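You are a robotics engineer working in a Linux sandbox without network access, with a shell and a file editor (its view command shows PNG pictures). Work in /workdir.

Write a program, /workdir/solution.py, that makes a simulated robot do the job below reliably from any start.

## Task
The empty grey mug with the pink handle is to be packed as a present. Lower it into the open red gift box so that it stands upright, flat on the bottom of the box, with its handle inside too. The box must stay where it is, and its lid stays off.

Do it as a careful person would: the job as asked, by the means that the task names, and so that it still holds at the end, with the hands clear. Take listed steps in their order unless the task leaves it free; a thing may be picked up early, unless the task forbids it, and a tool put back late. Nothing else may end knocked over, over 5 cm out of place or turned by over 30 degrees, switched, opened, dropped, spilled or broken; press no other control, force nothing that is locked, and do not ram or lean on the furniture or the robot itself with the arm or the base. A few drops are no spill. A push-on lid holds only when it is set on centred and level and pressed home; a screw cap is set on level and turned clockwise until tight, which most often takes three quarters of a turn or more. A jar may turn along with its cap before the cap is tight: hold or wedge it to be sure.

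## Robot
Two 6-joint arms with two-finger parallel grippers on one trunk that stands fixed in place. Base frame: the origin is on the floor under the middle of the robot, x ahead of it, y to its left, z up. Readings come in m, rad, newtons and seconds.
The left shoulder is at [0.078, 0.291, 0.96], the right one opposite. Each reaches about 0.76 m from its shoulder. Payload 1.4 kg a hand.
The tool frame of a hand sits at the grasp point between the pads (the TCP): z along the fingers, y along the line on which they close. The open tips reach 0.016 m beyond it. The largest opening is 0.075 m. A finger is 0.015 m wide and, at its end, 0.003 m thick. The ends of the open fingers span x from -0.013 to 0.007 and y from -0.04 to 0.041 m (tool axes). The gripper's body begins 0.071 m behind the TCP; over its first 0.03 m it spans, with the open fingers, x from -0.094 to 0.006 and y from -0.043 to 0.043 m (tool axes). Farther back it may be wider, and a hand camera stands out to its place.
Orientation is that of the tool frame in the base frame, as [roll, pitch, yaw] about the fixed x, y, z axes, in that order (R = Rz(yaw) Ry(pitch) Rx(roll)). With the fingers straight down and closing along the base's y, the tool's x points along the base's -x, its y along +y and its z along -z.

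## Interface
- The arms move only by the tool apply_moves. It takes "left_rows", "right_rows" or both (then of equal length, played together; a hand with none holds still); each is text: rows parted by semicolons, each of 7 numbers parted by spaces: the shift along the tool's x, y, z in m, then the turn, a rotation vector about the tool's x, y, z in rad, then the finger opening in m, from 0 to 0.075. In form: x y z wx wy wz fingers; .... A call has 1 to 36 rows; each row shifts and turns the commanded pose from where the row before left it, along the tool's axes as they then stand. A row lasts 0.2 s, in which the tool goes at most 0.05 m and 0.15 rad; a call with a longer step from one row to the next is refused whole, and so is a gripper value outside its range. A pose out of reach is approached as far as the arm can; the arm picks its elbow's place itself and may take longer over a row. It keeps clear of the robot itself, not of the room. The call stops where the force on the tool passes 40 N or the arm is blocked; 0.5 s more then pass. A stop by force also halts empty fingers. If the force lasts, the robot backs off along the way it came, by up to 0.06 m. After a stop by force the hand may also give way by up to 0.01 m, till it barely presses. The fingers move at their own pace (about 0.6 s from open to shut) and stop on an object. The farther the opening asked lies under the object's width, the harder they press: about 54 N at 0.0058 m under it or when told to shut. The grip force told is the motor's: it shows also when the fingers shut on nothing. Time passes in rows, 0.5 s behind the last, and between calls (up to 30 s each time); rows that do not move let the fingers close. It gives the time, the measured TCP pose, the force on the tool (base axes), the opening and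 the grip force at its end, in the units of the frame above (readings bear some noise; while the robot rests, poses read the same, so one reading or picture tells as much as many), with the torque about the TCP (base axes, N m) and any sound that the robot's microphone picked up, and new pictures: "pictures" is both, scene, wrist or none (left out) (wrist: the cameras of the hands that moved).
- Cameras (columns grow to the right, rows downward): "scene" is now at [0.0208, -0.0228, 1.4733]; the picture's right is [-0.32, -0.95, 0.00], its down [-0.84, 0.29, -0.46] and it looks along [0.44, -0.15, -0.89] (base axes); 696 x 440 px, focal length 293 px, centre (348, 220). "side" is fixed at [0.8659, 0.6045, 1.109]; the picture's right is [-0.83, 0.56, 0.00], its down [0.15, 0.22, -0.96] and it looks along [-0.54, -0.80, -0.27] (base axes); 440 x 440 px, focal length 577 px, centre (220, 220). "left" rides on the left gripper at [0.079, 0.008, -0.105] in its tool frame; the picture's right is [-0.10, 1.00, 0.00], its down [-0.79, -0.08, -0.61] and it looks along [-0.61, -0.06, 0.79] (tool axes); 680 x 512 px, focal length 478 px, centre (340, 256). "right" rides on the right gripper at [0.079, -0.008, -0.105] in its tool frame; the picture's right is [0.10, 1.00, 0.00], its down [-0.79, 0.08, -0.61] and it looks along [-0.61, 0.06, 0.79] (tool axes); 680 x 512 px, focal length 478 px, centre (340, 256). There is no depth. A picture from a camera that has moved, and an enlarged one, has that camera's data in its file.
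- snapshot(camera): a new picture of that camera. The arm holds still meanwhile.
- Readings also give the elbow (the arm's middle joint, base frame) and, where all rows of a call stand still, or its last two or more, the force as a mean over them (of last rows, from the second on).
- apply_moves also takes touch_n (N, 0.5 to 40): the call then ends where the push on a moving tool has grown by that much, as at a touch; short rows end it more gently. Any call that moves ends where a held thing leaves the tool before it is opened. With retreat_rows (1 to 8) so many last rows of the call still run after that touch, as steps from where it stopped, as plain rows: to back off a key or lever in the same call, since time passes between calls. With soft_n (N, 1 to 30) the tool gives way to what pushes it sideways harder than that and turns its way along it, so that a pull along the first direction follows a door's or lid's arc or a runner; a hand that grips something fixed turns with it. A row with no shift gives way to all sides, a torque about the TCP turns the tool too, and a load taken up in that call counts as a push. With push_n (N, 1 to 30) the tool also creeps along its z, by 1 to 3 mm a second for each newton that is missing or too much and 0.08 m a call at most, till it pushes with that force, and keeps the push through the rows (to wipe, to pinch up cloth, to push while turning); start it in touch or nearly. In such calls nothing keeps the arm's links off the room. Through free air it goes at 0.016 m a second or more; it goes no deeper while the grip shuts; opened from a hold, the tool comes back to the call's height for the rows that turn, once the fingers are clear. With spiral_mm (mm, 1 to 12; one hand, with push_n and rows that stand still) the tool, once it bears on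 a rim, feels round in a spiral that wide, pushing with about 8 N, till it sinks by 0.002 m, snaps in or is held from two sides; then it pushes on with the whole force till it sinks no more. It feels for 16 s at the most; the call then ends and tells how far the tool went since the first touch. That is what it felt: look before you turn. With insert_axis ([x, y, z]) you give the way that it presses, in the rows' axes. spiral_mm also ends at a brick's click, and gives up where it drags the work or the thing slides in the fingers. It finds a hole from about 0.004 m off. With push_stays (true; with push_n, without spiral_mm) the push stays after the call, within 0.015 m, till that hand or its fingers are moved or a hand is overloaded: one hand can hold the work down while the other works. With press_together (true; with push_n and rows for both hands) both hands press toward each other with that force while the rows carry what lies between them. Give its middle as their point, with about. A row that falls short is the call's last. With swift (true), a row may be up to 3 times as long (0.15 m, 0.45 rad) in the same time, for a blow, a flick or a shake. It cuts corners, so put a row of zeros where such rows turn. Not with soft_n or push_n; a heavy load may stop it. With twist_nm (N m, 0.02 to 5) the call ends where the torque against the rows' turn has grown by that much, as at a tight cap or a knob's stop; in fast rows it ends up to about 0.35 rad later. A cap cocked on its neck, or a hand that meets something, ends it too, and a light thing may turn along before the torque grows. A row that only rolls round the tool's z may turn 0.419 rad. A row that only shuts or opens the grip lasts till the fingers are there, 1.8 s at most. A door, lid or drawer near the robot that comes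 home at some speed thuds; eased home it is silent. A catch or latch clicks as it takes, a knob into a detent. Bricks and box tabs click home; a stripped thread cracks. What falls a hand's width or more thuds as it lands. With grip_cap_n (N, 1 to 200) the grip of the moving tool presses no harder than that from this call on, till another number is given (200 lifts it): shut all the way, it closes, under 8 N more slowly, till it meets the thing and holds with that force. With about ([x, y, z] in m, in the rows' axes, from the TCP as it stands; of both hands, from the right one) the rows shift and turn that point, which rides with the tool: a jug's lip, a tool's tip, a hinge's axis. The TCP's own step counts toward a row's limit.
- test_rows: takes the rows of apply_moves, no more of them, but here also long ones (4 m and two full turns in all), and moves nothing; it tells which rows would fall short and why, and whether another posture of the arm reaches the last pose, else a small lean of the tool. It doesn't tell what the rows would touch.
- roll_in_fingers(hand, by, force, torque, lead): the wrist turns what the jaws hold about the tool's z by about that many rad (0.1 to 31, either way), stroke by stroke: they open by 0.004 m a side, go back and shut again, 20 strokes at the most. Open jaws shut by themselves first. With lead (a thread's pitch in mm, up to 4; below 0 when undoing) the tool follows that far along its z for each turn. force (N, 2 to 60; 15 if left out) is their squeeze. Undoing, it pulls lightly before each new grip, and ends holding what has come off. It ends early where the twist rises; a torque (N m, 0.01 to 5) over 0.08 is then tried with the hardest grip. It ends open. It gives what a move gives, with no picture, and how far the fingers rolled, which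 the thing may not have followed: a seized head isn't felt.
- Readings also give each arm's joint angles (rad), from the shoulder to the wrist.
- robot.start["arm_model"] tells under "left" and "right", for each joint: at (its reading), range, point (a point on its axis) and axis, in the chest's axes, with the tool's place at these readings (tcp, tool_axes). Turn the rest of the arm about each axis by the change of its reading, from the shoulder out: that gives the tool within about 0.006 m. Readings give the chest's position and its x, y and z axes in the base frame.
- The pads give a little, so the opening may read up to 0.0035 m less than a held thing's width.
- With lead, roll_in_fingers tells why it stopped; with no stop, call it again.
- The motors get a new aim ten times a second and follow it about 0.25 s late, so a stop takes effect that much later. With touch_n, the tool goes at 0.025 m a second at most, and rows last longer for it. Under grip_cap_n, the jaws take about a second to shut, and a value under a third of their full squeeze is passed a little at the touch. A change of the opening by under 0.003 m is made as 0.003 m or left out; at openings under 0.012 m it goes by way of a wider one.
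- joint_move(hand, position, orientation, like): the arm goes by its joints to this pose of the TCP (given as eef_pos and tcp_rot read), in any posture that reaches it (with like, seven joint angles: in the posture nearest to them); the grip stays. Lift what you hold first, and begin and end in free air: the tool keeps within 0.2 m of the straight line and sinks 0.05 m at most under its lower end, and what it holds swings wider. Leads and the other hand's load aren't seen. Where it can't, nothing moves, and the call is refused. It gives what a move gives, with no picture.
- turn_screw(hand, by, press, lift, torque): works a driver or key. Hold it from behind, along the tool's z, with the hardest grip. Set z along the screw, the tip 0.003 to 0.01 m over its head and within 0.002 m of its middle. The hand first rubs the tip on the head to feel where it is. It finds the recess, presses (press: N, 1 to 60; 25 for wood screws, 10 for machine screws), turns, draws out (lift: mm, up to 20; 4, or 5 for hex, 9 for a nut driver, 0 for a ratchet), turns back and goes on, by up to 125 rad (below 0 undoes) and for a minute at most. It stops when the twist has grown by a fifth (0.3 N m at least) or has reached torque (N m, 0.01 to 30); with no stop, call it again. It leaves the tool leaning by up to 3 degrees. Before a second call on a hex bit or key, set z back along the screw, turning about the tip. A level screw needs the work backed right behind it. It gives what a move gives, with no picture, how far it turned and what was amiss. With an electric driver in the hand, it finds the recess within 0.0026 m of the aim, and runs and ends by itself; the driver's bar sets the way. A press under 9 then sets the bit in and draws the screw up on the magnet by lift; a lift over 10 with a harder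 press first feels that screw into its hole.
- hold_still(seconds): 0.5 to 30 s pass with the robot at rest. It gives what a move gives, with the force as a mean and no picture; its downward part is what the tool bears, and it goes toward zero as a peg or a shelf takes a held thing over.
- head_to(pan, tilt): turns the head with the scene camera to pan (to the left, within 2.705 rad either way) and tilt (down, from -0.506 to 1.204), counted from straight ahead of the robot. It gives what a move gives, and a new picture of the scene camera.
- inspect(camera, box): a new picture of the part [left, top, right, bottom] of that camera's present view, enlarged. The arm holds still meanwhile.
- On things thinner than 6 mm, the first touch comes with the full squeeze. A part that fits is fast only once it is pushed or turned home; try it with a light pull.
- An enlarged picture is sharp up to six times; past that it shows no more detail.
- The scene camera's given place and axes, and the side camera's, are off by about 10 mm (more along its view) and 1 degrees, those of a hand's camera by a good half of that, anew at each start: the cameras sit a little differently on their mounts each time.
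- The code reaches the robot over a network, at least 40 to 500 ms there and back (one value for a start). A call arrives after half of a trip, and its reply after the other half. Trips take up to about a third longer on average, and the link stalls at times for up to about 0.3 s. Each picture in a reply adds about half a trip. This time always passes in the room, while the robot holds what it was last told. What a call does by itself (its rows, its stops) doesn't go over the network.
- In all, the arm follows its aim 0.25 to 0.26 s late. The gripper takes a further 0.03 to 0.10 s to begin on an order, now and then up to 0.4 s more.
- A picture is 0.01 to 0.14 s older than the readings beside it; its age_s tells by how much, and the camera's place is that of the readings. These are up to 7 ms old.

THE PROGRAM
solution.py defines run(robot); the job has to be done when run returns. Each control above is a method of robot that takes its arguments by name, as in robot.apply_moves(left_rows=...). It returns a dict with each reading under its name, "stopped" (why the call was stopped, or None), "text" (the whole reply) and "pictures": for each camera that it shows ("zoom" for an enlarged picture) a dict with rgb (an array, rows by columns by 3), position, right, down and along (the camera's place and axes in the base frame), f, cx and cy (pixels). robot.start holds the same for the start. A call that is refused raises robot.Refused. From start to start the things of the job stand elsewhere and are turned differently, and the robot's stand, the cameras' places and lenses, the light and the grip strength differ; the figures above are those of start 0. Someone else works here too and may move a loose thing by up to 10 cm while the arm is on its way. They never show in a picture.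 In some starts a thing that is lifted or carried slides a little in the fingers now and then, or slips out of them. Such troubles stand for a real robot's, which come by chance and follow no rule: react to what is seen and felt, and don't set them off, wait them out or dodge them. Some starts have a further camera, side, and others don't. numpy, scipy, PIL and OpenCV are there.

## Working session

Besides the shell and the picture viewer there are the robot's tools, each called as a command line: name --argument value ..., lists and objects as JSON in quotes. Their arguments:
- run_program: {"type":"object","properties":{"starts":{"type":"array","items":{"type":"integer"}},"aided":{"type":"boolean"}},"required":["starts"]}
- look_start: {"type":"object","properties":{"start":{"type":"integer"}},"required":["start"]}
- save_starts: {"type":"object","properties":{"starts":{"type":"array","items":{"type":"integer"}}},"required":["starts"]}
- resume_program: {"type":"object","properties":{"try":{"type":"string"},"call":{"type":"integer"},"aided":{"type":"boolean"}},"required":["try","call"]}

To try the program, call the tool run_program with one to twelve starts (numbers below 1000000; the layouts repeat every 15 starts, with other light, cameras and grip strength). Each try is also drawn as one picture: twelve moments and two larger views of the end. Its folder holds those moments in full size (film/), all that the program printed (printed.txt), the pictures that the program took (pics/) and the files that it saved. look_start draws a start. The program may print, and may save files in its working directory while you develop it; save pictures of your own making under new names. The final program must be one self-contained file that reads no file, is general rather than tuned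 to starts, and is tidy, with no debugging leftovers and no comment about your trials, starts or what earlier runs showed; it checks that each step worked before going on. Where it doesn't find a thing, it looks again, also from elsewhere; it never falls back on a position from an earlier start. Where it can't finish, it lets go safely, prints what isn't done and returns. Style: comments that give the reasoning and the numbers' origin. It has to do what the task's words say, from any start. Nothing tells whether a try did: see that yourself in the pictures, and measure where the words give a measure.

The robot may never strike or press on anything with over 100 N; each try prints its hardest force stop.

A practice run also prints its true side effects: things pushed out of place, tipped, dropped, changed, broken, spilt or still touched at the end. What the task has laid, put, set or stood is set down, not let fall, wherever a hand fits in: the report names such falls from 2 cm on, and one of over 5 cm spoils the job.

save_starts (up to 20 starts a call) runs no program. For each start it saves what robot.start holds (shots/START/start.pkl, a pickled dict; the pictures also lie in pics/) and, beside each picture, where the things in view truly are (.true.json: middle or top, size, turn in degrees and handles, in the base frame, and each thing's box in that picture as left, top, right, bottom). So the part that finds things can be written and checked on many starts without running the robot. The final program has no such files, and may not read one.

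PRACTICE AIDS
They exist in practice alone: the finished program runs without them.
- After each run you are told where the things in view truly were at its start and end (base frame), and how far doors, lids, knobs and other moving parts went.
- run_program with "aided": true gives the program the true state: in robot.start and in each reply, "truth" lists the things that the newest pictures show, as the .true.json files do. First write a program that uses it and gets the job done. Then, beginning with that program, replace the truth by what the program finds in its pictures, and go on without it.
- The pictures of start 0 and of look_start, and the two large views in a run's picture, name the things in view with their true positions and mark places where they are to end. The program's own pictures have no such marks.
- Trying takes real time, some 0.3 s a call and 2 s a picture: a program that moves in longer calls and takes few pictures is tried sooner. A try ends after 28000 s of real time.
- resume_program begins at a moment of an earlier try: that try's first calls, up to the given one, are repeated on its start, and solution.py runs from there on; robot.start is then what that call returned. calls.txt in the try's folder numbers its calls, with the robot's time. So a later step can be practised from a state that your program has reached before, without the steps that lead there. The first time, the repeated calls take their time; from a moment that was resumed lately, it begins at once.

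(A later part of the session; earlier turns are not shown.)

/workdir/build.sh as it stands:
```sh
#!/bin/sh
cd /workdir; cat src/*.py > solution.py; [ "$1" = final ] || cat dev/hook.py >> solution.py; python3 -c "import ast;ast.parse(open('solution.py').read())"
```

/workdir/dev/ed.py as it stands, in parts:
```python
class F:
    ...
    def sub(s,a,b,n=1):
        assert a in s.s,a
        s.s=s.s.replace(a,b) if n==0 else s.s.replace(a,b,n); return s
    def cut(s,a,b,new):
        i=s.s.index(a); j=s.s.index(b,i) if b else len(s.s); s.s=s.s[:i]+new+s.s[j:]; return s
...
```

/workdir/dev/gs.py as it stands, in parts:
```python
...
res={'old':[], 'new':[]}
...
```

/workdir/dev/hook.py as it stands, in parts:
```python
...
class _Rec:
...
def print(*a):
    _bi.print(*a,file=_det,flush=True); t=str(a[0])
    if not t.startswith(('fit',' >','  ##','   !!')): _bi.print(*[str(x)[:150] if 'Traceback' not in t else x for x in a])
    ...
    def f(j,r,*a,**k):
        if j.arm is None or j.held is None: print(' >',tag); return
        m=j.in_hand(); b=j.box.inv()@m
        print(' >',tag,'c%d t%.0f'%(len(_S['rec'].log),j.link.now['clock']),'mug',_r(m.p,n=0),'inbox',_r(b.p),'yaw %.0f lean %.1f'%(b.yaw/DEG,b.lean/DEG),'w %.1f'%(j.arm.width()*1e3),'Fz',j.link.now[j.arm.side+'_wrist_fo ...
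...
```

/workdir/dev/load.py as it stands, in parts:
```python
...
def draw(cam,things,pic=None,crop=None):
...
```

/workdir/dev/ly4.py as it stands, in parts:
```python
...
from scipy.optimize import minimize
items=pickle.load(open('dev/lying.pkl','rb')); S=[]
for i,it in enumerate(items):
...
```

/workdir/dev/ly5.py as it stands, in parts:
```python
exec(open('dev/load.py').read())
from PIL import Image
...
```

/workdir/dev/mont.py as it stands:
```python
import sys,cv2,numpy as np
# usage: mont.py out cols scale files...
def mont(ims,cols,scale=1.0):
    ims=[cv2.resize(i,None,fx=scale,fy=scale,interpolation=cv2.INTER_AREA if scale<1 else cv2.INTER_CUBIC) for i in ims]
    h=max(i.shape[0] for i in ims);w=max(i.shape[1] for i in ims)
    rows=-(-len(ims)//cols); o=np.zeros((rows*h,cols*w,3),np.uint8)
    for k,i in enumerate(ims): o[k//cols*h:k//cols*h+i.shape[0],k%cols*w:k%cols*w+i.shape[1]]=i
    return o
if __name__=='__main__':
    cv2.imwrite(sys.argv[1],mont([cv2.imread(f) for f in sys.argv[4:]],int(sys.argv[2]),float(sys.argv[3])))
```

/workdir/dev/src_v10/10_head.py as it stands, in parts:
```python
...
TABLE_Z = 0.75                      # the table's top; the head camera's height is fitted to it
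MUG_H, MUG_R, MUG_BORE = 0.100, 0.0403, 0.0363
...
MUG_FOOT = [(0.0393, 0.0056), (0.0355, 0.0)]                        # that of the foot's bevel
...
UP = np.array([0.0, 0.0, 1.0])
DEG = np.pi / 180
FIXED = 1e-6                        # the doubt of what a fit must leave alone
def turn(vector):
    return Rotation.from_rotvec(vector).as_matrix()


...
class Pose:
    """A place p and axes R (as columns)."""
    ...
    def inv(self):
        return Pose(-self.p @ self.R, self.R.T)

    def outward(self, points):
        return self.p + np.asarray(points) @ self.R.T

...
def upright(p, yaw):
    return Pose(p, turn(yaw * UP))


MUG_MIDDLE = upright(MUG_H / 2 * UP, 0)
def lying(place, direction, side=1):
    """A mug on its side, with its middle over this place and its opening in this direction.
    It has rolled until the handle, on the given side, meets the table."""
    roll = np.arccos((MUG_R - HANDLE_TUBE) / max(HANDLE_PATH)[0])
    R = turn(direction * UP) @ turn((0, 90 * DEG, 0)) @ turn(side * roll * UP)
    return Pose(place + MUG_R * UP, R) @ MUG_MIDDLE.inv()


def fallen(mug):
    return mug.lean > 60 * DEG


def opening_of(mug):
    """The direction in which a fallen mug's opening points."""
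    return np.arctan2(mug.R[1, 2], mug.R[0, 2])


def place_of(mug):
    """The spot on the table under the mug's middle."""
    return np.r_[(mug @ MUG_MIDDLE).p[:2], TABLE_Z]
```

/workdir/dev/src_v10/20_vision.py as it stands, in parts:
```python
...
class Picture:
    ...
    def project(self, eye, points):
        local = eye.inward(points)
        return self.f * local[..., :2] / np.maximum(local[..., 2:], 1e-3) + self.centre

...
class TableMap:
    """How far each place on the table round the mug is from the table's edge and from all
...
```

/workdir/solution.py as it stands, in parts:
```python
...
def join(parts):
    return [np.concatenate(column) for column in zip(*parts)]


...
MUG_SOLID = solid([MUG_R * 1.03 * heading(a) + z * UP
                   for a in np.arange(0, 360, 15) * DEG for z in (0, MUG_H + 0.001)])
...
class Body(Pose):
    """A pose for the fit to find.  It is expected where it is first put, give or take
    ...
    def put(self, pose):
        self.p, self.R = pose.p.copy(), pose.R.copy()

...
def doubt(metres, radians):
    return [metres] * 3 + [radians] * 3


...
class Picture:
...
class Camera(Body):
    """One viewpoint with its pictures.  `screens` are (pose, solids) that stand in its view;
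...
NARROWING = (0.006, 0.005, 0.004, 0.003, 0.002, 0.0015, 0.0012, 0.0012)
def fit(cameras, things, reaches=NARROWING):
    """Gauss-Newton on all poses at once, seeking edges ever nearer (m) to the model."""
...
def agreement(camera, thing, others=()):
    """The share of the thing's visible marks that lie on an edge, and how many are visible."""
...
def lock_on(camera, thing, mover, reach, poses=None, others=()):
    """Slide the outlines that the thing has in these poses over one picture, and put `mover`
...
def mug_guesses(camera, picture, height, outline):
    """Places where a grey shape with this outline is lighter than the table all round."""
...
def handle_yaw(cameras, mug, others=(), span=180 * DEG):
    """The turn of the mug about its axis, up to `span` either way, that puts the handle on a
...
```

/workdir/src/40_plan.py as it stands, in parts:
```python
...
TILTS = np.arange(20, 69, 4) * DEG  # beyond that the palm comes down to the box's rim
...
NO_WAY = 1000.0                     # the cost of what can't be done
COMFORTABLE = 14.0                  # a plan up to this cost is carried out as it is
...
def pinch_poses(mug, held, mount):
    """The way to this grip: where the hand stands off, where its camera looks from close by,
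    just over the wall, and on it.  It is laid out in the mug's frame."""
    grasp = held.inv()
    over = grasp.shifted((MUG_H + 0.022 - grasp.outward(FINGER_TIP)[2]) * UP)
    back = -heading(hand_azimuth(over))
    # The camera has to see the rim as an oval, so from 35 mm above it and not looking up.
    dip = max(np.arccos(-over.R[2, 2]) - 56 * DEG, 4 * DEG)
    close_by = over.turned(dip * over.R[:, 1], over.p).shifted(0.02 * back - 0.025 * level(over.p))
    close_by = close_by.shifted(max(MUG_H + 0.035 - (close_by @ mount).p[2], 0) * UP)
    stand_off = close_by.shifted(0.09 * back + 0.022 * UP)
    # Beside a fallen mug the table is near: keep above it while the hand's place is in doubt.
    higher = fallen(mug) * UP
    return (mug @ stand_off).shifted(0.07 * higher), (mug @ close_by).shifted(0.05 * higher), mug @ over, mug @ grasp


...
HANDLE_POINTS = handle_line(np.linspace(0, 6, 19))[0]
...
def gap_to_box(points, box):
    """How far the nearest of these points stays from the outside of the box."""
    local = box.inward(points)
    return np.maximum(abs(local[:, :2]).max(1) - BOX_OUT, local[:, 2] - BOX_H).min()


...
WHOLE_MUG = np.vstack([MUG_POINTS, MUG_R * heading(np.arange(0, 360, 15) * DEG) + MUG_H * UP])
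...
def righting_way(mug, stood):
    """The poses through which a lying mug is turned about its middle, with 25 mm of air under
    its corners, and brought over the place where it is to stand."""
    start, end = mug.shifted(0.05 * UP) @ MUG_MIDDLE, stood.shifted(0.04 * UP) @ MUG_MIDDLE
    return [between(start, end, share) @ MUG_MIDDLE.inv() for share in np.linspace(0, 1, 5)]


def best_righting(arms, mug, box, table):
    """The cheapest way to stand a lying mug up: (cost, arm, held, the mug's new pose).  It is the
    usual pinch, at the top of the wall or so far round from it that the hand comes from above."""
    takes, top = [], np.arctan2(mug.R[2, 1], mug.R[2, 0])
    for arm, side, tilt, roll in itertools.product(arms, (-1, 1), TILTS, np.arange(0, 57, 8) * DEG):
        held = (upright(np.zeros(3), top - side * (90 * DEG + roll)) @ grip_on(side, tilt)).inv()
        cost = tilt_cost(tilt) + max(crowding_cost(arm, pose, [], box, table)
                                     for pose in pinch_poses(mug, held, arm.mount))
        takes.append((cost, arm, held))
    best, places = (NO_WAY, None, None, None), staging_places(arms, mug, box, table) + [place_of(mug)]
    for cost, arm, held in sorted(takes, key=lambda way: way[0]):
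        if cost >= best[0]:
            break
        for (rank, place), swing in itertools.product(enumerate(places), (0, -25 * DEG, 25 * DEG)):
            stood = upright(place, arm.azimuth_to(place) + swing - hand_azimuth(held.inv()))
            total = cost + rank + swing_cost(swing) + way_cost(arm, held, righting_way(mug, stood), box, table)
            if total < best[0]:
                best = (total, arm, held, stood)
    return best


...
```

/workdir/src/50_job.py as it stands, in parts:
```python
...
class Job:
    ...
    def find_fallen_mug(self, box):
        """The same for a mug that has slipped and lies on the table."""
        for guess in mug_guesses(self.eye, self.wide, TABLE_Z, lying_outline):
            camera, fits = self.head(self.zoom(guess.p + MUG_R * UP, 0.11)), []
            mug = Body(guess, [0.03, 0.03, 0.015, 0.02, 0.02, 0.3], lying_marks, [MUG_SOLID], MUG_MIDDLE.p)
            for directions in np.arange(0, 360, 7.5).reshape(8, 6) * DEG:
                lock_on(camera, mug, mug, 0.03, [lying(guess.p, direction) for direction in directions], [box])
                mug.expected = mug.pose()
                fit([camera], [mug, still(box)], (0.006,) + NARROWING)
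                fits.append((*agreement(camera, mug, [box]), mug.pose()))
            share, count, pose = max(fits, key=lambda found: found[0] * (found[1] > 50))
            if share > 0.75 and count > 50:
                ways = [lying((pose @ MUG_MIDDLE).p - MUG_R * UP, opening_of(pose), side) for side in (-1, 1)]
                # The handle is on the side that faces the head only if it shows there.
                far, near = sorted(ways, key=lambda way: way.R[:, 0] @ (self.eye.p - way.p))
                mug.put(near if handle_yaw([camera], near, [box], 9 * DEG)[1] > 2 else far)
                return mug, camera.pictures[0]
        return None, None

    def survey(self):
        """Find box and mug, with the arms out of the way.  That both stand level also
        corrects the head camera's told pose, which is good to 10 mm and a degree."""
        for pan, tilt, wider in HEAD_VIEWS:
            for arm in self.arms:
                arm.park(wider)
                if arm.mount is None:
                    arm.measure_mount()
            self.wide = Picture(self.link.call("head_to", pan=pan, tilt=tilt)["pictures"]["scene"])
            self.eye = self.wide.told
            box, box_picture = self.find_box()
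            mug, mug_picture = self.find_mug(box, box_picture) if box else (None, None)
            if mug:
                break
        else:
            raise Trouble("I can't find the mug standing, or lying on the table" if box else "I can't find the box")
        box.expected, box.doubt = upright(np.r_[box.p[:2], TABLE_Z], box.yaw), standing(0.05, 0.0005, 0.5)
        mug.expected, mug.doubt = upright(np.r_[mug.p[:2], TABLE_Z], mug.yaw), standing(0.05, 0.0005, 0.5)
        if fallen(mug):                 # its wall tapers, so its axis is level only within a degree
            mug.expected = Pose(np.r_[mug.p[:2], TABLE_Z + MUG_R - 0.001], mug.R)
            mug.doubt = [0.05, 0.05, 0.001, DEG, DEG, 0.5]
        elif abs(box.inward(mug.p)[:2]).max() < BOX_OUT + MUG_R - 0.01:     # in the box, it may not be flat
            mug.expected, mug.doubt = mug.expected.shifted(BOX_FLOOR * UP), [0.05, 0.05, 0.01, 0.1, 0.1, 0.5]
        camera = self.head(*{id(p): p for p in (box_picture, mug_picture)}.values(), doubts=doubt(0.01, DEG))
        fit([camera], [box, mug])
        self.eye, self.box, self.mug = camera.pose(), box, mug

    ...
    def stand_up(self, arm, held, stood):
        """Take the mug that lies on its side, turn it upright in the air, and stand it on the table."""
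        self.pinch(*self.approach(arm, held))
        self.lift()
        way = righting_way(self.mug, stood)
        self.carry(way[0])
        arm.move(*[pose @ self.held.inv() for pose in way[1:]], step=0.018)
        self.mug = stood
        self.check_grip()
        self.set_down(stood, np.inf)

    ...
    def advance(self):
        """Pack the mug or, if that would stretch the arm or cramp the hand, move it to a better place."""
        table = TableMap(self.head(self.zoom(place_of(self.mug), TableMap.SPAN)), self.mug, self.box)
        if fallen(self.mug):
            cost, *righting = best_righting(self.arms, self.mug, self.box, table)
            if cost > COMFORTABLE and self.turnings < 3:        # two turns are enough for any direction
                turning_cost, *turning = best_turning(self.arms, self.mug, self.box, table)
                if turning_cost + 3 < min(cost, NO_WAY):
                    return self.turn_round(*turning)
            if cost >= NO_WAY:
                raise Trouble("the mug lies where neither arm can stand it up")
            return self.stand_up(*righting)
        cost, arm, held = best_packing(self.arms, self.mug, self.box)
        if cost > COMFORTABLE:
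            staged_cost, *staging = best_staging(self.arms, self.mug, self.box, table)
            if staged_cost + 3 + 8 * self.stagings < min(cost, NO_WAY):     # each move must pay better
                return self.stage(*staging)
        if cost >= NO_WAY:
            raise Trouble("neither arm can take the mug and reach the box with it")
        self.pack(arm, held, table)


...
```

```bash
cd /workdir && rm -rf dev/src_v11 && cp -r src dev/src_v11 && cp solution.py dev/solution_v11_final.py && cat > /tmp/e3.py <<'EOF'
import sys; sys.path.insert(0,'dev')
from ed import F
with F('src/10_head.py') as f:
    f.sub('''def fallen(mug):
    return mug.lean > 60 * DEG
''','''def propped(place, direction):
    """A mug that has tipped in this direction onto its handle.  The line from the edge of the
    foot to the handle's bow, which now lies on the table, is 42 degrees from the foot's flat."""
    lean = 42 * DEG
    height = MUG_R * np.sin(lean) + MUG_H / 2 * np.cos(lean)
    return Pose(place + height * UP, turn(direction * UP) @ turn((0, lean, 0))) @ MUG_MIDDLE.inv()


def fallen(mug):
    """Lying or propped."""
    return mug.lean > 25 * DEG


def on_its_side(mug):
    return mug.lean > 65 * DEG
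''')
with F('src/50_job.py') as f:
    f.sub('''"""The same for a mug that has slipped and lies on the table."""''','''"""The same for a mug that has slipped and fallen over on the table."""''')
    f.sub('''            for directions in np.arange(0, 360, 7.5).reshape(8, 6) * DEG:
                lock_on(camera, mug, mug, 0.03, [lying(guess.p, direction) for direction in directions], [box])
''','''            for resting, directions in itertools.product((lying, propped), np.arange(0, 360, 7.5).reshape(8, 6) * DEG):
                lock_on(camera, mug, mug, 0.03, [resting(guess.p, direction) for direction in directions], [box])
''')
    f.sub('''                ways = [lying((pose @ MUG_MIDDLE).p - MUG_R * UP, opening_of(pose), side) for side in (-1, 1)]
                # The handle is on the side that faces the head only if it shows there.
                far, near = sorted(ways, key=lambda way: way.R[:, 0] @ (self.eye.p - way.p))
                mug.put(near if handle_yaw([camera], near, [box], 9 * DEG)[1] > 2 else far)
                return mug, camera.pictures[0]
''','''                if on_its_side(pose):
                    ways = [lying((pose @ MUG_MIDDLE).p - MUG_R * UP, opening_of(pose), side) for side in (-1, 1)]
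                    # The handle is on the side that faces the head only if it shows there.
                    far, near = sorted(ways, key=lambda way: way.R[:, 0] @ (self.eye.p - way.p))
                    pose = near if handle_yaw([camera], near, [box], 9 * DEG)[1] > 2 else far
                mug.put(pose)
                return mug, camera.pictures[0]
''')
    f.sub('''            mug.expected = Pose(np.r_[mug.p[:2], TABLE_Z + MUG_R - 0.001], mug.R)
''','''            mug.expected = Pose(np.r_[mug.p[:2], TABLE_Z + MUG_FOOT[0][0] * np.sin(mug.lean)], mug.R)
''')
EOF
python3 /tmp/e3.py
cat > dev/pr1.py <<'EOF'
exec(open('dev/load.py').read())
def P(n,run='045_start320'):
    d=json.load(open('runs/%s/pics/%s.json'%(run,n))); d['rgb']=cv2.imread('runs/%s/pics/%s.png'%(run,n))[...,::-1].copy(); return Picture(d)
def go(pic,guess):
    camera=Camera(pic.told,doubt(FIXED,FIXED),[pic]); fits=[]
    mug=Body(guess,[0.03,0.03,0.015,0.02,0.02,0.3],lying_marks,[MUG_SOLID],MUG_MIDDLE.p)
    for resting,directions in itertools.product((lying,propped),np.arange(0,360,7.5).reshape(8,6)*DEG):
        lock_on(camera,mug,mug,0.03,[resting(guess.p,d) for d in directions]); mug.expected=mug.pose()
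        fit([camera],[mug],(0.006,)+NARROWING); fits.append((*agreement(camera,mug),mug.pose()))
    fits.sort(key=lambda f:-f[0]); return camera,mug,fits
show=lambda fits:' | '.join('%.2f/%d d%.0f l%.0f z%.0f'%(f[0],f[1],opening_of(f[2])/DEG,f[2].lean/DEG,1e3*f[2].p[2]) for f in fits)
import os
ims=[]
names=sorted(os.path.basename(f)[:-4] for f in glob.glob('runs/045_start320/pics/*.png'))
for n in names:
    if 'scene' in n and int(n[:3])>30 and len(ims)<3:
        w=P(n); gs=mug_guesses(w.told,w,TABLE_Z,lying_outline); k=names.index(n)
        i=int(np.argmin([np.linalg.norm(g.p[:2]-(0.63,0.085)) for g in gs]))
        cam,mug,fits=go(P(names[k+9+i]),gs[i]); print(n,i,show(fits[:4])); mug.put(fits[0][2]); ims.append(cv2.resize(draw(cam,[mug],crop=20),(400,400)))
        print('   centre',fits[0][2].outward((0.019,0,0.05)))
cv2.imwrite('/tmp/o.jpg',np.hstack(ims))
items=pickle.load(open('dev/lying.pkl','rb'))
for i,it in enumerate(items):
    if i==1: continue
    wide=Picture(it['wide']); gs=mug_guesses(wide.told,wide,TABLE_Z,lying_outline); c=np.array(it['T']['mug']['centre'])
    cam,mug,fits=go(Picture(it['zoom']),min(gs,key=lambda g:np.linalg.norm((g.p-c)[:2])))
    print(i,'%.0f'%(it['opening']/DEG),show([fits[0],[f for f in fits if not on_its_side(f[2])][0]]))
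EOF
python3 dev/pr1.py
```

```text
032_scene 0 0.96/144 d73 l38 z780 | 0.91/136 d76 l37 z778 | 0.58/144 d42 l89 z805 | 0.57/144 d37 l88 z807
   centre [0.6368 0.1069 0.8079]
051_scene 0 0.96/144 d73 l38 z778 | 0.59/144 d79 l39 z775 | 0.58/144 d43 l88 z800 | 0.56/144 d39 l87 z801
   centre [0.635  0.1006 0.8053]
068_scene 0 0.99/136 d73 l38 z783 | 0.74/136 d77 l38 z782 | 0.58/144 d39 l90 z811 | 0.55/144 d38 l90 z812
   centre [0.6367 0.1123 0.8111]
0 -64 1.00/144 d-62 l89 z804 | 0.47/136 d-106 l43 z760
2 106 0.93/112 d105 l90 z795 | 0.62/112 d14 l45 z763
3 121 0.99/144 d121 l89 z794 | 0.35/136 d-176 l39 z761
4 -130 0.94/144 d-130 l89 z809 | 0.53/136 d82 l40 z760
5 -83 1.00/112 d-82 l89 z804 | 0.42/136 d-140 l43 z755
6 -83 1.00/112 d-82 l89 z804 | 0.37/136 d-132 l41 z764
7 -63 1.00/144 d-62 l90 z806 | 0.35/136 d-118 l41 z759
8 168 0.95/136 d170 l88 z801 | 0.48/144 d-45 l41 z764
9 89 0.94/112 d90 l89 z801 | 0.58/112 d-2 l50 z751
10 -155 0.99/136 d-153 l88 z788 | 0.57/136 d-164 l42 z786
11 -161 1.00/136 d-159 l89 z788 | 0.35/112 d38 l42 z781
12 -168 0.97/136 d-166 l89 z788 | 0.46/136 d177 l42 z771
13 -169 0.98/136 d-167 l88 z789 | 0.39/144 d54 l41 z781
14 -50 0.96/144 d-50 l89 z790 | 0.52/136 d-105 l45 z755
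15 111 1.00/112 d111 l88 z782 | 0.36/136 d167 l39 z752
16 90 0.98/112 d90 l88 z781 | 0.54/112 d-3 l48 z780
17 -124 0.92/136 d-123 l88 z792 | 0.49/136 d116 l41 z761
18 -96 0.99/112 d-96 l89 z794 | 0.48/136 d-134 l42 z771
19 -96 1.00/112 d-97 l89 z795 | 0.47/136 d140 l41 z753
20 -135 0.94/144 d-136 l89 z793 | 0.49/136 d81 l39 z753
```

```bash
cd /workdir && cat > dev/pr2.py <<'EOF'
src=open('dev/pr1.py').read().split('import os')[0]; exec(src)
import os
ims=[]
names=sorted(os.path.basename(f)[:-4] for f in glob.glob('runs/045_start320/pics/*.png'))
n='032_scene'; w=P(n); gs=mug_guesses(w.told,w,TABLE_Z,lying_outline); k=names.index(n)
cam,mug,fits=go(P(names[k+9]),gs[0]); pose=fits[0][2]; pic=cam.pictures[0]
im=pic.rgb[...,::-1].copy()
for a,col in ((0,(0,255,0)),(-20,(255,255,0)),(20,(0,255,255))):
    for u in pic.project(cam,(pose@upright(np.zeros(3),a*DEG)).outward(HANDLE_POINTS)): cv2.circle(im,tuple(int(v) for v in u),1,col,-1)
cv2.imwrite('/tmp/o.jpg',cv2.resize(im[60:380,180:520],None,fx=2,fy=2))
print(pose.yaw/DEG, Rotation.from_matrix(pose.R).as_euler('xyz',degrees=True))
EOF
python3 dev/pr2.py
```

```text
75.0591598442445 [ 1.0887 37.8311 75.0592]
```

View /tmp/o.jpg

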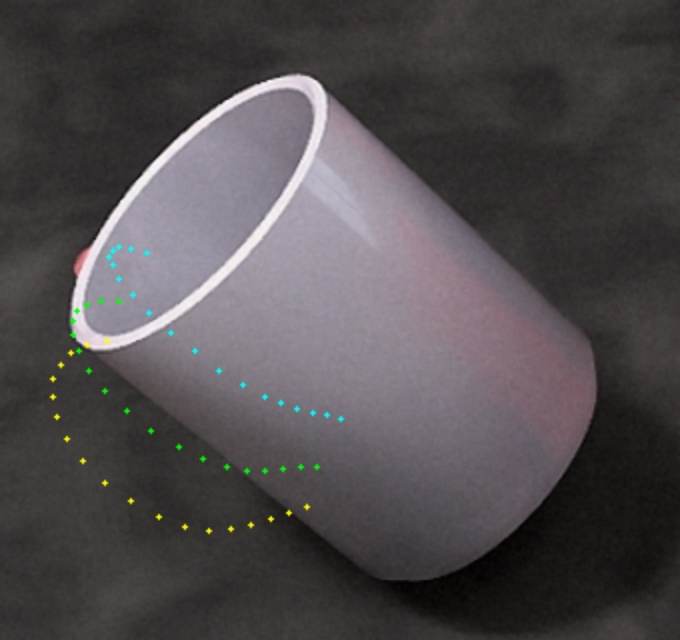

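```bash
cd /workdir && cat > /tmp/e4.py <<'EOF'
import sys; sys.path.insert(0,'dev')
from ed import F
with F('src/10_head.py') as f:
    f.cut('def propped(','    height = MUG_R * np.sin(lean)','''def propped(place, direction):
    """A mug that has tipped in this direction and hangs between the edge of its foot and its
    handle.  The line from that edge to the handle's bow is 38 degrees from the foot's flat."""
    lean = 38 * DEG
''')
with F('src/40_plan.py') as f:
    f.sub('''    takes, top = [], np.arctan2(mug.R[2, 1], mug.R[2, 0])
    for arm, side, tilt, roll in itertools.product(arms, (-1, 1), TILTS, np.arange(0, 57, 8) * DEG):
''','''    takes, top = [], np.arctan2(mug.R[2, 1], mug.R[2, 0])
    # A propped mug hangs less awry in the fingers; only its handle, underneath, is in their way.
    rolls = np.arange(0, 57, 8) if on_its_side(mug) else np.arange(-104, 105, 16)
    for arm, side, tilt, roll in itertools.product(arms, (-1, 1), TILTS, rolls * DEG):
''')
    f.sub("The cheapest way to stand a lying mug up:","The cheapest way to stand a fallen mug up:")
    f.sub("The poses through which a lying mug is turned","The poses through which a fallen mug is turned")
with F('src/50_job.py') as f:
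    f.sub("            if cost > COMFORTABLE and self.turnings < 3:        # two turns are enough for any direction\n",
          "            # Two turns are enough for any direction.\n            if cost > COMFORTABLE and on_its_side(self.mug) and self.turnings < 3:\n")
    f.sub('"""Take the mug that lies on its side, turn it upright in the air, and stand it on the table."""','"""Take the fallen mug, turn it upright in the air, and stand it on the table."""')
EOF
python3 /tmp/e4.py; sed -n '/^def propped/,/^def opening_of/p' src/10_head.py; cat dev/cov.py | head -30
cat > dev/cov5.py <<'EOF'
import sys; A=sys.argv[:]; sys.argv=sys.argv[:1]
exec(open('dev/cov.py').read())
C=pickle.load(open('dev/side_cases.pkl','rb')); res=[]; rng=np.random.default_rng(0)
for i,(s,mp,mR,bp,bR,room,corner,hand) in enumerate(C):
    m,box=Pose(mp,mR),Pose(bp,bR); t=TableMap.__new__(TableMap); t.room,t.corner,t.hand_room=room,corner,hand
    d=opening_of(m) if i%2 else rng.uniform(-np.pi,np.pi); m=propped(place_of(m),d); t0=time.time()
    c,a,held,stood=best_righting(arms,m,box,t)
    res.append((d/DEG,c,'%s dir %4.0f gap %3.0f cost %.0f %.1fs'%(np.round(place_of(m)[:2]*1e3),d/DEG,gap_to_box(m.outward(WHOLE_MUG),box)*1e3,c,time.time()-t0)))
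for r in sorted(res):
    if r[1]>=NO_WAY: print(r[2])
print('covered',np.mean([r[1]<NO_WAY for r in res]),len(res))
EOF
python3 dev/cov5.py
```

```text
def propped(place, direction):
    """A mug that has tipped in this direction and hangs between the edge of its foot and its
    handle.  The line from that edge to the handle's bow is 38 degrees from the foot's flat."""
    lean = 38 * DEG
    height = MUG_R * np.sin(lean) + MUG_H / 2 * np.cos(lean)
    return Pose(place + height * UP, turn(direction * UP) @ turn((0, lean, 0))) @ MUG_MIDDLE.inv()


def fallen(mug):
    """Lying or propped."""
    return mug.lean > 25 * DEG


def on_its_side(mug):
    return mug.lean > 65 * DEG


def opening_of(mug):
__name__='x'
exec(open('dev/p1.py').read())
exec(open('dev/ly.py').read().split("\n",2)[2])
import os
def pic(f):
    j=json.load(open(f[:-3]+'json')); j['rgb']=cv2.imread(f)[...,::-1]; return j
def tables():
    out={}
    for d in sorted(glob.glob('runs/032_*')+glob.glob('runs/030_*')):
        s=int(d.split('start')[1])%15
        if s in out: continue
        start,log=pickle.load(open(d+'/log.pkl','rb'))
        c0=[i for i,(n,k,r) in enumerate(log) if n=='head_to'][0]
        c=c0+1
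        while log[c+1][0]=='inspect': c+=1
        j=pic(sorted(glob.glob(d+'/pics/*_zoom.png'))[c-c0-1])
        txt=[l for l in open(d+'/detail.txt') if ' survey ' in l and l.startswith('fit')][0]
        import re
        P=[np.array(eval(x))/1e3 for x in re.findall(r' p(\[.*?\])',txt)]; Y=[float(x)*DEG for x in re.findall(r' y(-?\d+)',txt)]
        dp,dr=[np.array(eval(x)) for x in re.findall(r'cam(\[.*?\]) (\[.*?\])',txt)[0]]
        p=Picture(j); cam=Camera(Pose(p.told.p+dp/1e3,turn(dr*DEG)@p.told.R),doubt(1,1),[p])
        box,mug=upright(P[0],Y[0]),upright(P[1],Y[1])
        out[s]=(mug,box,TableMap(cam,mug,box))
    return dict(sorted(out.items()))
def cases(n,seed=0):
    rng=np.random.default_rng(seed); out=[]
    for s,(mug,box,t) in tables().items():
        k=0
        while k<n:
            m=lying(mug.p+np.r_[rng.uniform(-.10,.05),rng.uniform(-.06,.10),0],rng.uniform(-np.pi,np.pi),rng.choice([-1,1]))
[563.  18.] dir  -28 gap  33 cost 1000 0.2s
[565.  24.] dir  -27 gap  83 cost 1000 0.2s
[493.  72.] dir  -18 gap 101 cost 1000 0.2s
[576.  84.] dir   15 gap  35 cost 1000 0.2s
[595.  -2.] dir   16 gap  21 cost 1000 0.1s
[585. 110.] dir   27 gap  25 cost 1000 0.2s
[613.  78.] dir   30 gap  35 cost 1000 0.1s
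[ 572. -199.] dir   38 gap  63 cost 1000 0.2s
[602.  43.] dir   57 gap  -1 cost 1000 0.7s
[ 644. -234.] dir   58 gap  24 cost 1000 0.1s
[650.  36.] dir   65 gap  -0 cost 1000 0.5s
[639.  37.] dir   91 gap  -1 cost 1000 1.3s
covered 0.8 60
```

```bash
cd /workdir && ./build.sh && sed -n 60,120p dev/hook.py
```

```text
    setattr(cls,name,g)
def _truth(link): return [(t['name'][-3:],t['centre'],t['yaw'],t['tilt'],t['foot_top_z'][0]) for t in link.now.get('truth',[]) if t['name'] in('mug','gift box') and 'centre' in t]
def _true(link):
    T={t['name']:t for t in link.now.get('truth',[]) if 'centre' in t}
    if 'mug' not in T or 'gift box' not in T: return ''
    m,b=T['mug'],T['gift box']; w=(m['yaw']+20)*DEG
    M=upright(np.array(m['centre'])-.0192*heading(w-20*DEG+12*DEG)*0-.0192*heading(w-17*DEG),w); B=upright(b['centre'],b['yaw']*DEG)
    return 'TRUE mug %s y%.0f tilt %s foot %.0f box %s y%.0f clear %.0f'%(_r(m['centre'][:2],n=0),m['yaw'],m['tilt'],m['foot_top_z'][0]*1e3-750,_r(b['centre'][:2],n=0),b['yaw'],(BOX_ROOM-abs((B.inv()@M).outward(MUG_POINTS)[:,:2]).max())*1e3)
def _state(tag):
    def f(j,r,*a,**k):
        if j.arm is None or j.held is None: print(' >',tag); return
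        m=j.in_hand(); b=j.box.inv()@m
        print(' >',tag,'c%d t%.0f'%(len(_S['rec'].log),j.link.now['clock']),'mug',_r(m.p,n=0),'inbox',_r(b.p),'yaw %.0f lean %.1f'%(b.yaw/DEG,b.lean/DEG),'w %.1f'%(j.arm.width()*1e3),'Fz',j.link.now[j.arm.side+'_wrist_force'][2],'spare %.0f'%(j.arm.spare_reach(j.arm.pose())*1e3),*(['off',_r(m.p-a[0].p)] if a and isinstance(a[0],Pose) else []),_true(j.link))
    return f
for _n in('approach','pinch','straddle','lift','carry','steer','let_go','watch'): _wrap(Job,_n,_state(_n))
_wrap(Job,'survey',lambda j,r:print(' > survey packed',j.packed(),*_truth(j.link)))
_bs=best_staging
def best_staging(arms,mug,box,table):
    r=_bs(arms,mug,box,table); im=cv2.cvtColor(np.clip(table.room*2500,0,255).astype(np.uint8),cv2.COLOR_GRAY2BGR); im[table.room==0]=(0,0,255)
    for q in table.free_places(mug.p): cv2.circle(im,tuple(((q[:2]-table.corner)/table.CELL).astype(int)),0,(0,160,0),-1)
    if r[1]:
        cv2.circle(im,tuple(((r[3].p[:2]-table.corner)/table.CELL).astype(int)),13,(255,0,0),1); G=mug@r[2].inv()
        print(' > staging cost %.1f %s tilt %.0f to'%(r[0],r[1].side,np.arccos(-G.R[2,2])/DEG),_r(r[3].p),'%.0f'%(r[3].yaw/DEG))
    else: print(' > no staging')
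    cv2.imwrite('table%03d.png'%_S['n'],cv2.resize(im.transpose(1,0,2)[::-1,::-1],None,fx=2.5,fy=2.5))
    return r
_rp=rising_place
def rising_place(arm,held,mug,box,table):
    r=_rp(arm,held,mug,box,table); aside=MUG_R*level(held.inv().p)
    g=lambda q:'gap %.0f/%.0f room %.0f/%.0f spare %.0f'%(gap_to_box(q.outward(MUG_POINTS),box)*1e3,gap_to_box(q.outward(MUG_POINTS+aside),box)*1e3,table.room_at(q.p)*1e3,table.room_at(q.outward(aside))*1e3,arm.spare_reach((q@held.inv()).shifted(CARRY_HEIGHT*UP))*1e3)
    print(' > rise at',_r((r.p-mug.p)[:2],n=0),'to box %.0f -> %.0f'%(np.linalg.norm(box.p-mug.p)*1e3,np.linalg.norm(box.p-r.p)*1e3),g(mug),'->',g(r)); return r
_br=best_righting
def best_righting(arms,mug,box,table):
    import sys
    if sys._getframe(1).f_code.co_name=='best_turning': return _br(arms,mug,box,table)
    t=_tm.process_time(); r=_br(arms,mug,box,table); _pk.dump((mug.p,mug.R,box.p,box.R,table.room,table.corner,table.hand_room),open('lying%03d.pkl'%_S['n'],'wb'))
    print('lying at',_r(place_of(mug),n=0),'opening %.0f'%(np.arctan2(mug.R[1,2],mug.R[0,2])/DEG),'handle %.0f'%(mug.yaw/DEG),'cost %.1f'%r[0],*([r[1].side,'tilt %.0f'%(np.arccos(-r[2].R[2,2])/DEG),'y_up %.0f'%(np.arccos(abs((mug@r[2].inv()).R[2,1]))/DEG),'to',_r(r[3].p,n=0)] if r[1] else []),'%.0fs'%(_tm.process_time()-t))
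    return r
_bt=best_turning
def best_turning(arms,mug,box,table):
    r=_bt(arms,mug,box,table); print('turning cost %.1f'%r[0],*([r[1].side,'tilt %.0f'%(np.arccos(-(mug@r[2].inv()).R[2,2])/DEG),'to',_r(place_of(r[3]),n=0),'opening %.0f'%(opening_of(r[3])/DEG)] if r[1] else [])); return r
_bp=best_packing
def best_packing(arms,mug,box):
    import sys
    c,a,held=_bp(arms,mug,box)
    if a and sys._getframe(1).f_code.co_name!='best_staging':
        G=mug@held.inv(); az=np.arctan2(G.R[1,2],G.R[0,2]); c2,m=best_seat(a,held,box)
        print(' > plan cost %.1f %s side %d tilt %.0f swing %.0f handle %.0f play %.1f'%(c,a.side,np.sign(np.cross(heading(az),G.p-mug.p)[2]),np.arccos(-G.R[2,2])/DEG,(az-a.azimuth_to(mug.p))/DEG,wrap(mug.yaw-az)/DEG,seat(box,m.yaw,lowered_points(held))[1]*1e3))
    return c,a,held
def _ser(x):
    if isinstance(x,Camera): return ('cam',x.p,x.R,x.doubt,[dict(rgb=p.rgb,f=p.f,cx=p.centre[0]+.5,cy=p.centre[1]+.5,position=p.told.p,right=p.told.R[:,0],down=p.told.R[:,1],along=p.told.R[:,2]) for p in x.pictures],[(q.p,q.R,s) for q,s in x.screens],(x.own[0].p,x.own[0].R,x.own[1]) if x.own else None,x.pivot and (x.pivot.p,x.pivot.R))
    if isinstance(x,Body): return ('body',x.p,x.R,x.doubt,x.marks.__name__)
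    if isinstance(x,Pose): return ('pose',x.p,x.R)
    if isinstance(x,list) and x and isinstance(x[0],Pose): return ('list',[_ser(y) for y in x])
    return ('raw',x)
_S['dumps']=[]
def _dump(name):
    f=globals()[name]
    def g(*a):
        T=[r['truth'] for _,_,r in _S['rec'].log if r.get('truth')]
        _S['dumps'].append((name,len(_S['rec'].log),[_ser(x) for x in a],T[-2:])); return f(*a)
```

resume_program --try "045_start320" --call 26

```text
start 320: the program ran to its end; ended at 349 s after 288 calls; force stops 0; side effects: mug tipped; picture: runs/046_start320/film.png
truly, at the start (base frame, m): mug middle [0.617, 0.091, 0.8], turned 33.0 degrees; gift box middle [0.643, -0.128, 0.798], turned -88.0 degrees
truly, at the end (base frame, m): mug middle [0.643, 0.093, 0.802], turned 32.0 degrees
truly, parts that move: stapler arm turns from 0 (shut) to 9 (open) degrees: -0 at the start, -0 to -0 on the way, -0 at the end; ink pad lid turns from 0 (shut) to 180 (open) degrees: 180 at the start, 180 to 180 on the way, 180 at the end
lying at [632.0, 96.0, 750.0] opening 75 handle 77 cost 3.9 left tilt 44 y_up 54 to [647.0, 126.0, 750.0] 0s
Starting over: the mug is no longer under the hand.
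lying at [631.0, 96.0, 750.0] opening 73 handle 75 cost 4.2 left tilt 48 y_up 53 to [601.0, 156.0, 750.0] 0s
Starting over: the mug is no longer under the hand.
lying at [631.0, 96.0, 750.0] opening 73 handle 74 cost 4.0 left tilt 48 y_up 53 to [601.0, 156.0, 750.0] 0s
Starting over: the mug is no longer under the hand.
lying at [631.0, 96.0, 750.0] opening 73 handle 75 cost 4.0 left tilt 48 y_up 53 to [601.0, 156.0, 750.0] 0s
Starting over: the mug is no longer under the hand.
lying at [631.0, 96.0, 750.0] opening 73 handle 75 cost 3.9 left tilt 48 y_up 53 to [601.0, 156.0, 750.0] 0s
Starting over: the mug is no longer under the hand.
lying at [632.0, 96.0, 750.0] opening 75 handle 77 cost 4.2 left tilt 44 y_up 54 to [647.0, 126.0, 750.0] 0s
Starting over: the mug is no longer under the hand.
lying at [632.0, 96.0, 750.0] opening 75 handle 77 cost 4.5 left tilt 48 y_up 54 to [647.0, 126.0, 750.0] 0s
Starting over: the mug is no longer under the hand.
lying at [631.0, 96.0, 750.0] opening 73 handle 76 cost 4.2 left tilt 48 y_up 53 to [601.0, 156.0, 750.0] 0s
Starting over: the mug is no longer under the hand.
lying at [632.0, 96.0, 750.0] opening 75 handle 77 cost 4.2 left tilt 44 y_up 54 to [647.0, 126.0, 750.0] 0s
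Starting over: the mug is no longer under the hand.
lying at [632.0, 96.0, 750.0] opening 75 handle 77 cost 4.5 left tilt 48 y_up 54 to [647.0, 126.0, 750.0] 0s
Starting over: the mug is no longer under the hand.
lying at [631.0, 96.0, 750.0] opening 73 handle 76 cost 4.6 left tilt 48 y_up 53 to [601.0, 156.0, 750.0] 0s
Starting over: the mug is no longer under the hand.
lying at [631.0, 96.0, 750.0] opening 73 handle 75 cost 3.9 left tilt 48 y_up 53 to [601.0, 156.0, 750.0] 0s
Starting over: the mug is no longer under the hand.
Not done: the mug is not packed (the mug is no longer under the hand).
calls 288 cpu 44
```

```bash
cd /workdir/runs/046_start320 && grep -E "approach|survey" detail.txt | head -12 | cut -c1-220; f=$(ls fit*approach*.jpg | head -4); echo $f; python3 ../../dev/mont.py /tmp/o.jpg 2 0.9 $f
```

```text
fit026 c12 survey | 0.99/171 p[650.5, -114.4, 750.1] y3 l0.0 d[-2.8, 4.0, 0.1] | 0.97/180 p[624.1, 68.0, 772.9] y77 l36.0 d[-2.9, 3.8, -0.4] | cam[0.0, -0.0, -3.0] [0.4, 0.2, -0.0]
 > survey packed False
  ## approach trouble: the mug is no longer under the hand
fit054 c33 survey | 0.99/171 p[650.6, -114.6, 749.9] y3 l0.0 d[-2.7, 3.9, -0.1] | 0.94/202 p[622.1, 66.9, 774.6] y75 l37.5 d[-2.2, 3.7, 0.5] | cam[0.0, -0.0, -3.0] [0.3, 0.2, -0.0]
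 > survey packed False
  ## approach trouble: the mug is no longer under the hand
fit084 c58 survey | 0.99/171 p[650.6, -114.6, 749.9] y3 l0.0 d[-2.7, 3.8, -0.1] | 0.94/202 p[622.1, 66.9, 774.6] y74 l37.5 d[-2.2, 3.7, 0.5] | cam[0.0, -0.0, -3.0] [0.3, 0.2, -0.0]
 > survey packed False
  ## approach trouble: the mug is no longer under the hand
fit112 c79 survey | 0.99/171 p[650.6, -114.6, 749.9] y3 l0.0 d[-2.6, 3.8, -0.1] | 0.94/202 p[622.1, 67.0, 774.6] y75 l37.5 d[-2.2, 3.7, 0.5] | cam[0.0, -0.0, -3.0] [0.3, 0.2, -0.0]
 > survey packed False
  ## approach trouble: the mug is no longer under the hand
ls: cannot access 'fit*approach*.jpg': No such file or directory
Traceback (most recent call last):
  File "/workdir/runs/046_start320/../../dev/mont.py", line 10, in <module>
    cv2.imwrite(sys.argv[1],mont([cv2.imread(f) for f in sys.argv[4:]],int(sys.argv[2]),float(sys.argv[3])))
                            ~~~~^^^^^^^^^^^^^^^^^^^^^^^^^^^^^^^^^^^^^^^^^^^^^^^^^^^^^^^^^^^^^^^^^^^^^^^^^^^
  File "/workdir/runs/046_start320/../../dev/mont.py", line 5, in mont
    h=max(i.shape[0] for i in ims);w=max(i.shape[1] for i in ims)
ValueError: max() iterable argument is empty
```

View /tmp/o.jpg

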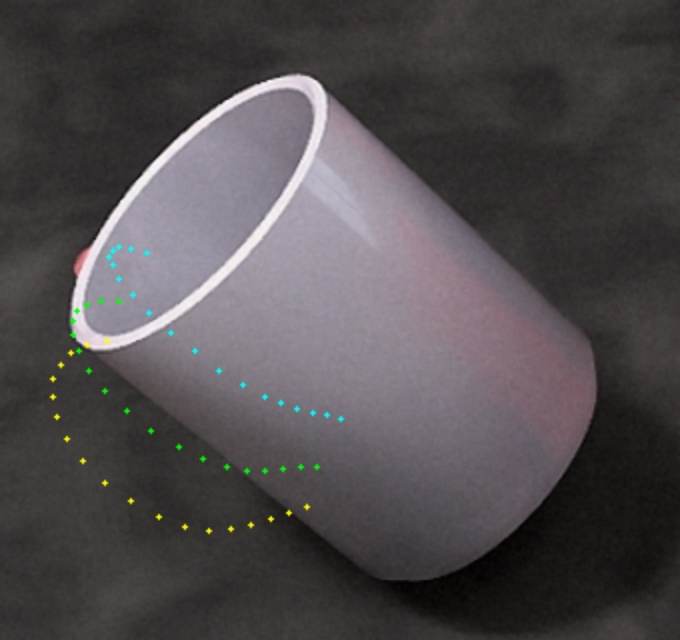

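```bash
cd /workdir/runs/046_start320 && grep -E "locate" detail.txt | head -6 | cut -c1-220; f=$(ls fit*locate*.jpg | head -4); echo $f; python3 ../../dev/mont.py /tmp/o.jpg 2 0.9 $f
```

```text
fit027 c17 locate_hand | 0.97/78 | cam[-5.0, 2.0, -2.0] [0.5, -1.2, 1.6]
fit028 c19 locate_hand | 1.00/25 | cam[3.0, 6.0, 1.0] [0.0, -0.6, -1.3]
fit055 c38 locate_hand | 1.00/46 | cam[5.0, 5.0, 4.0] [-1.1, 1.9, -0.3]
fit056 c40 locate_hand | 1.00/101 | cam[6.0, 6.0, 4.0] [-0.5, 1.8, 0.2]
fit057 c42 locate_hand | 0.99/76 | cam[-0.0, 0.0, 0.0] [-0.2, -0.1, 0.0]
fit058 c44 locate_hand | 0.85/20 | cam[-1.0, -7.0, 7.0] [0.3, 1.5, 1.8]
fit027_locate_hand.jpg fit028_locate_hand.jpg fit055_locate_hand.jpg fit056_locate_hand.jpg
```

View /tmp/o.jpg

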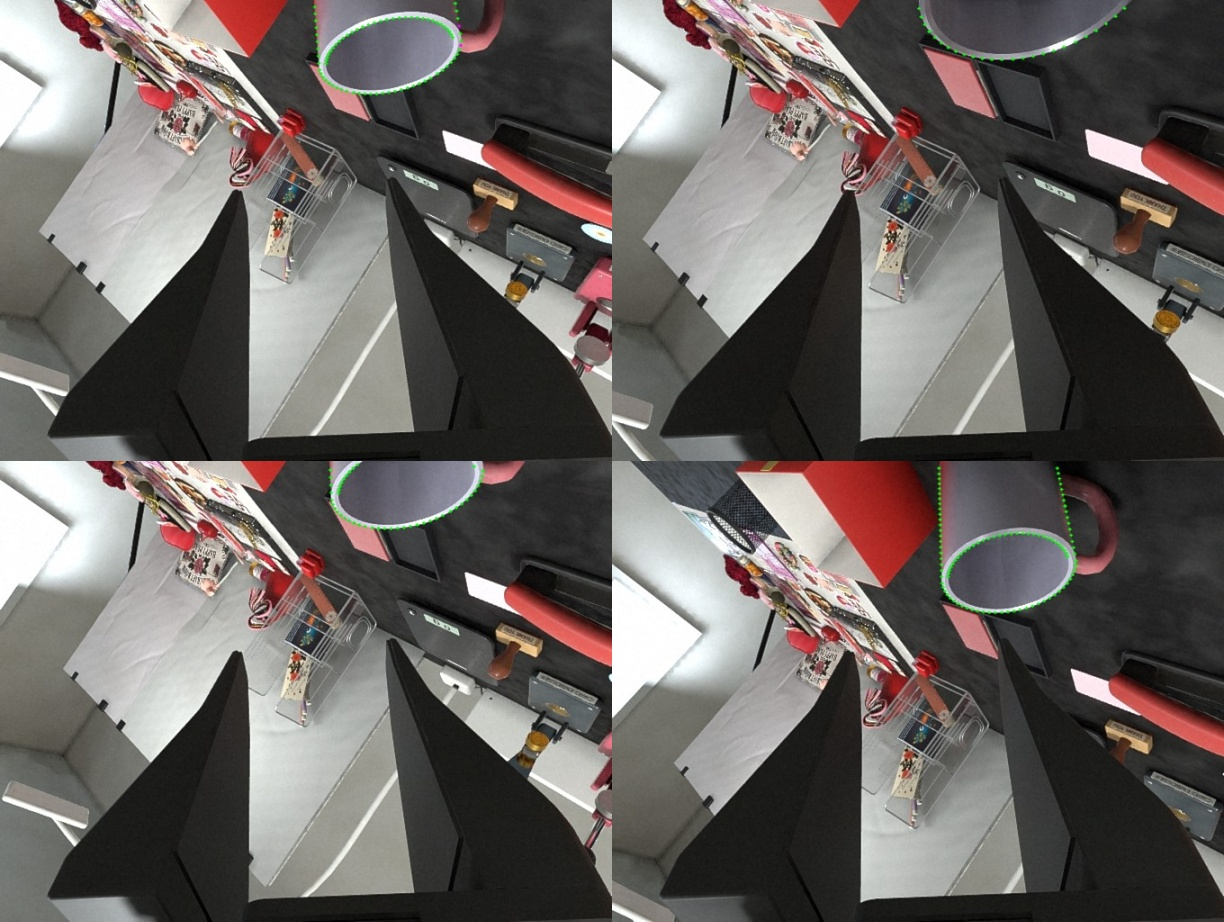

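```bash
cd /workdir && cat > /tmp/e5.py <<'EOF'
import sys; sys.path.insert(0,'dev')
from ed import F
with F('src/40_plan.py') as f:
    f.sub('''    # Beside a fallen mug the table is near: keep above it while the hand's place is in doubt.
    higher = fallen(mug) * UP
''','''    # Beside a lying mug the table is near: keep above it while the hand's place is in doubt.
    higher = on_its_side(mug) * UP
''')
EOF
python3 /tmp/e5.py; ./build.sh; python3 dev/cov5.py | tail -1
```

```text
covered 0.8166666666666667 60
```

resume_program --try "045_start320" --call 26

```text
start 320: the program ran to its end; ended at 210 s after 138 calls; force stops 0; side effects: none; picture: runs/047_start320/film.png
truly, at the start (base frame, m): mug middle [0.617, 0.091, 0.8], turned 33.0 degrees; gift box middle [0.643, -0.128, 0.798], turned -88.0 degrees
truly, at the end (base frame, m): mug middle [0.653, -0.126, 0.804], turned 28.0 degrees
truly, parts that move: stapler arm turns from 0 (shut) to 9 (open) degrees: -0 at the start, -0 to -0 on the way, -0 at the end; ink pad lid turns from 0 (shut) to 180 (open) degrees: 180 at the start, 180 to 180 on the way, 180 at the end
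lying at [632.0, 96.0, 750.0] opening 75 handle 77 cost 3.5 left tilt 44 y_up 54 to [647.0, 126.0, 750.0] 1s
Starting over: the left arm was stopped (stopped in row 5 (left hand): the held thing left the tool; the commanded pose is now the measured one).
Done: the mug stands in the box, handle inside, and the hands are clear.
calls 138 cpu 19
```

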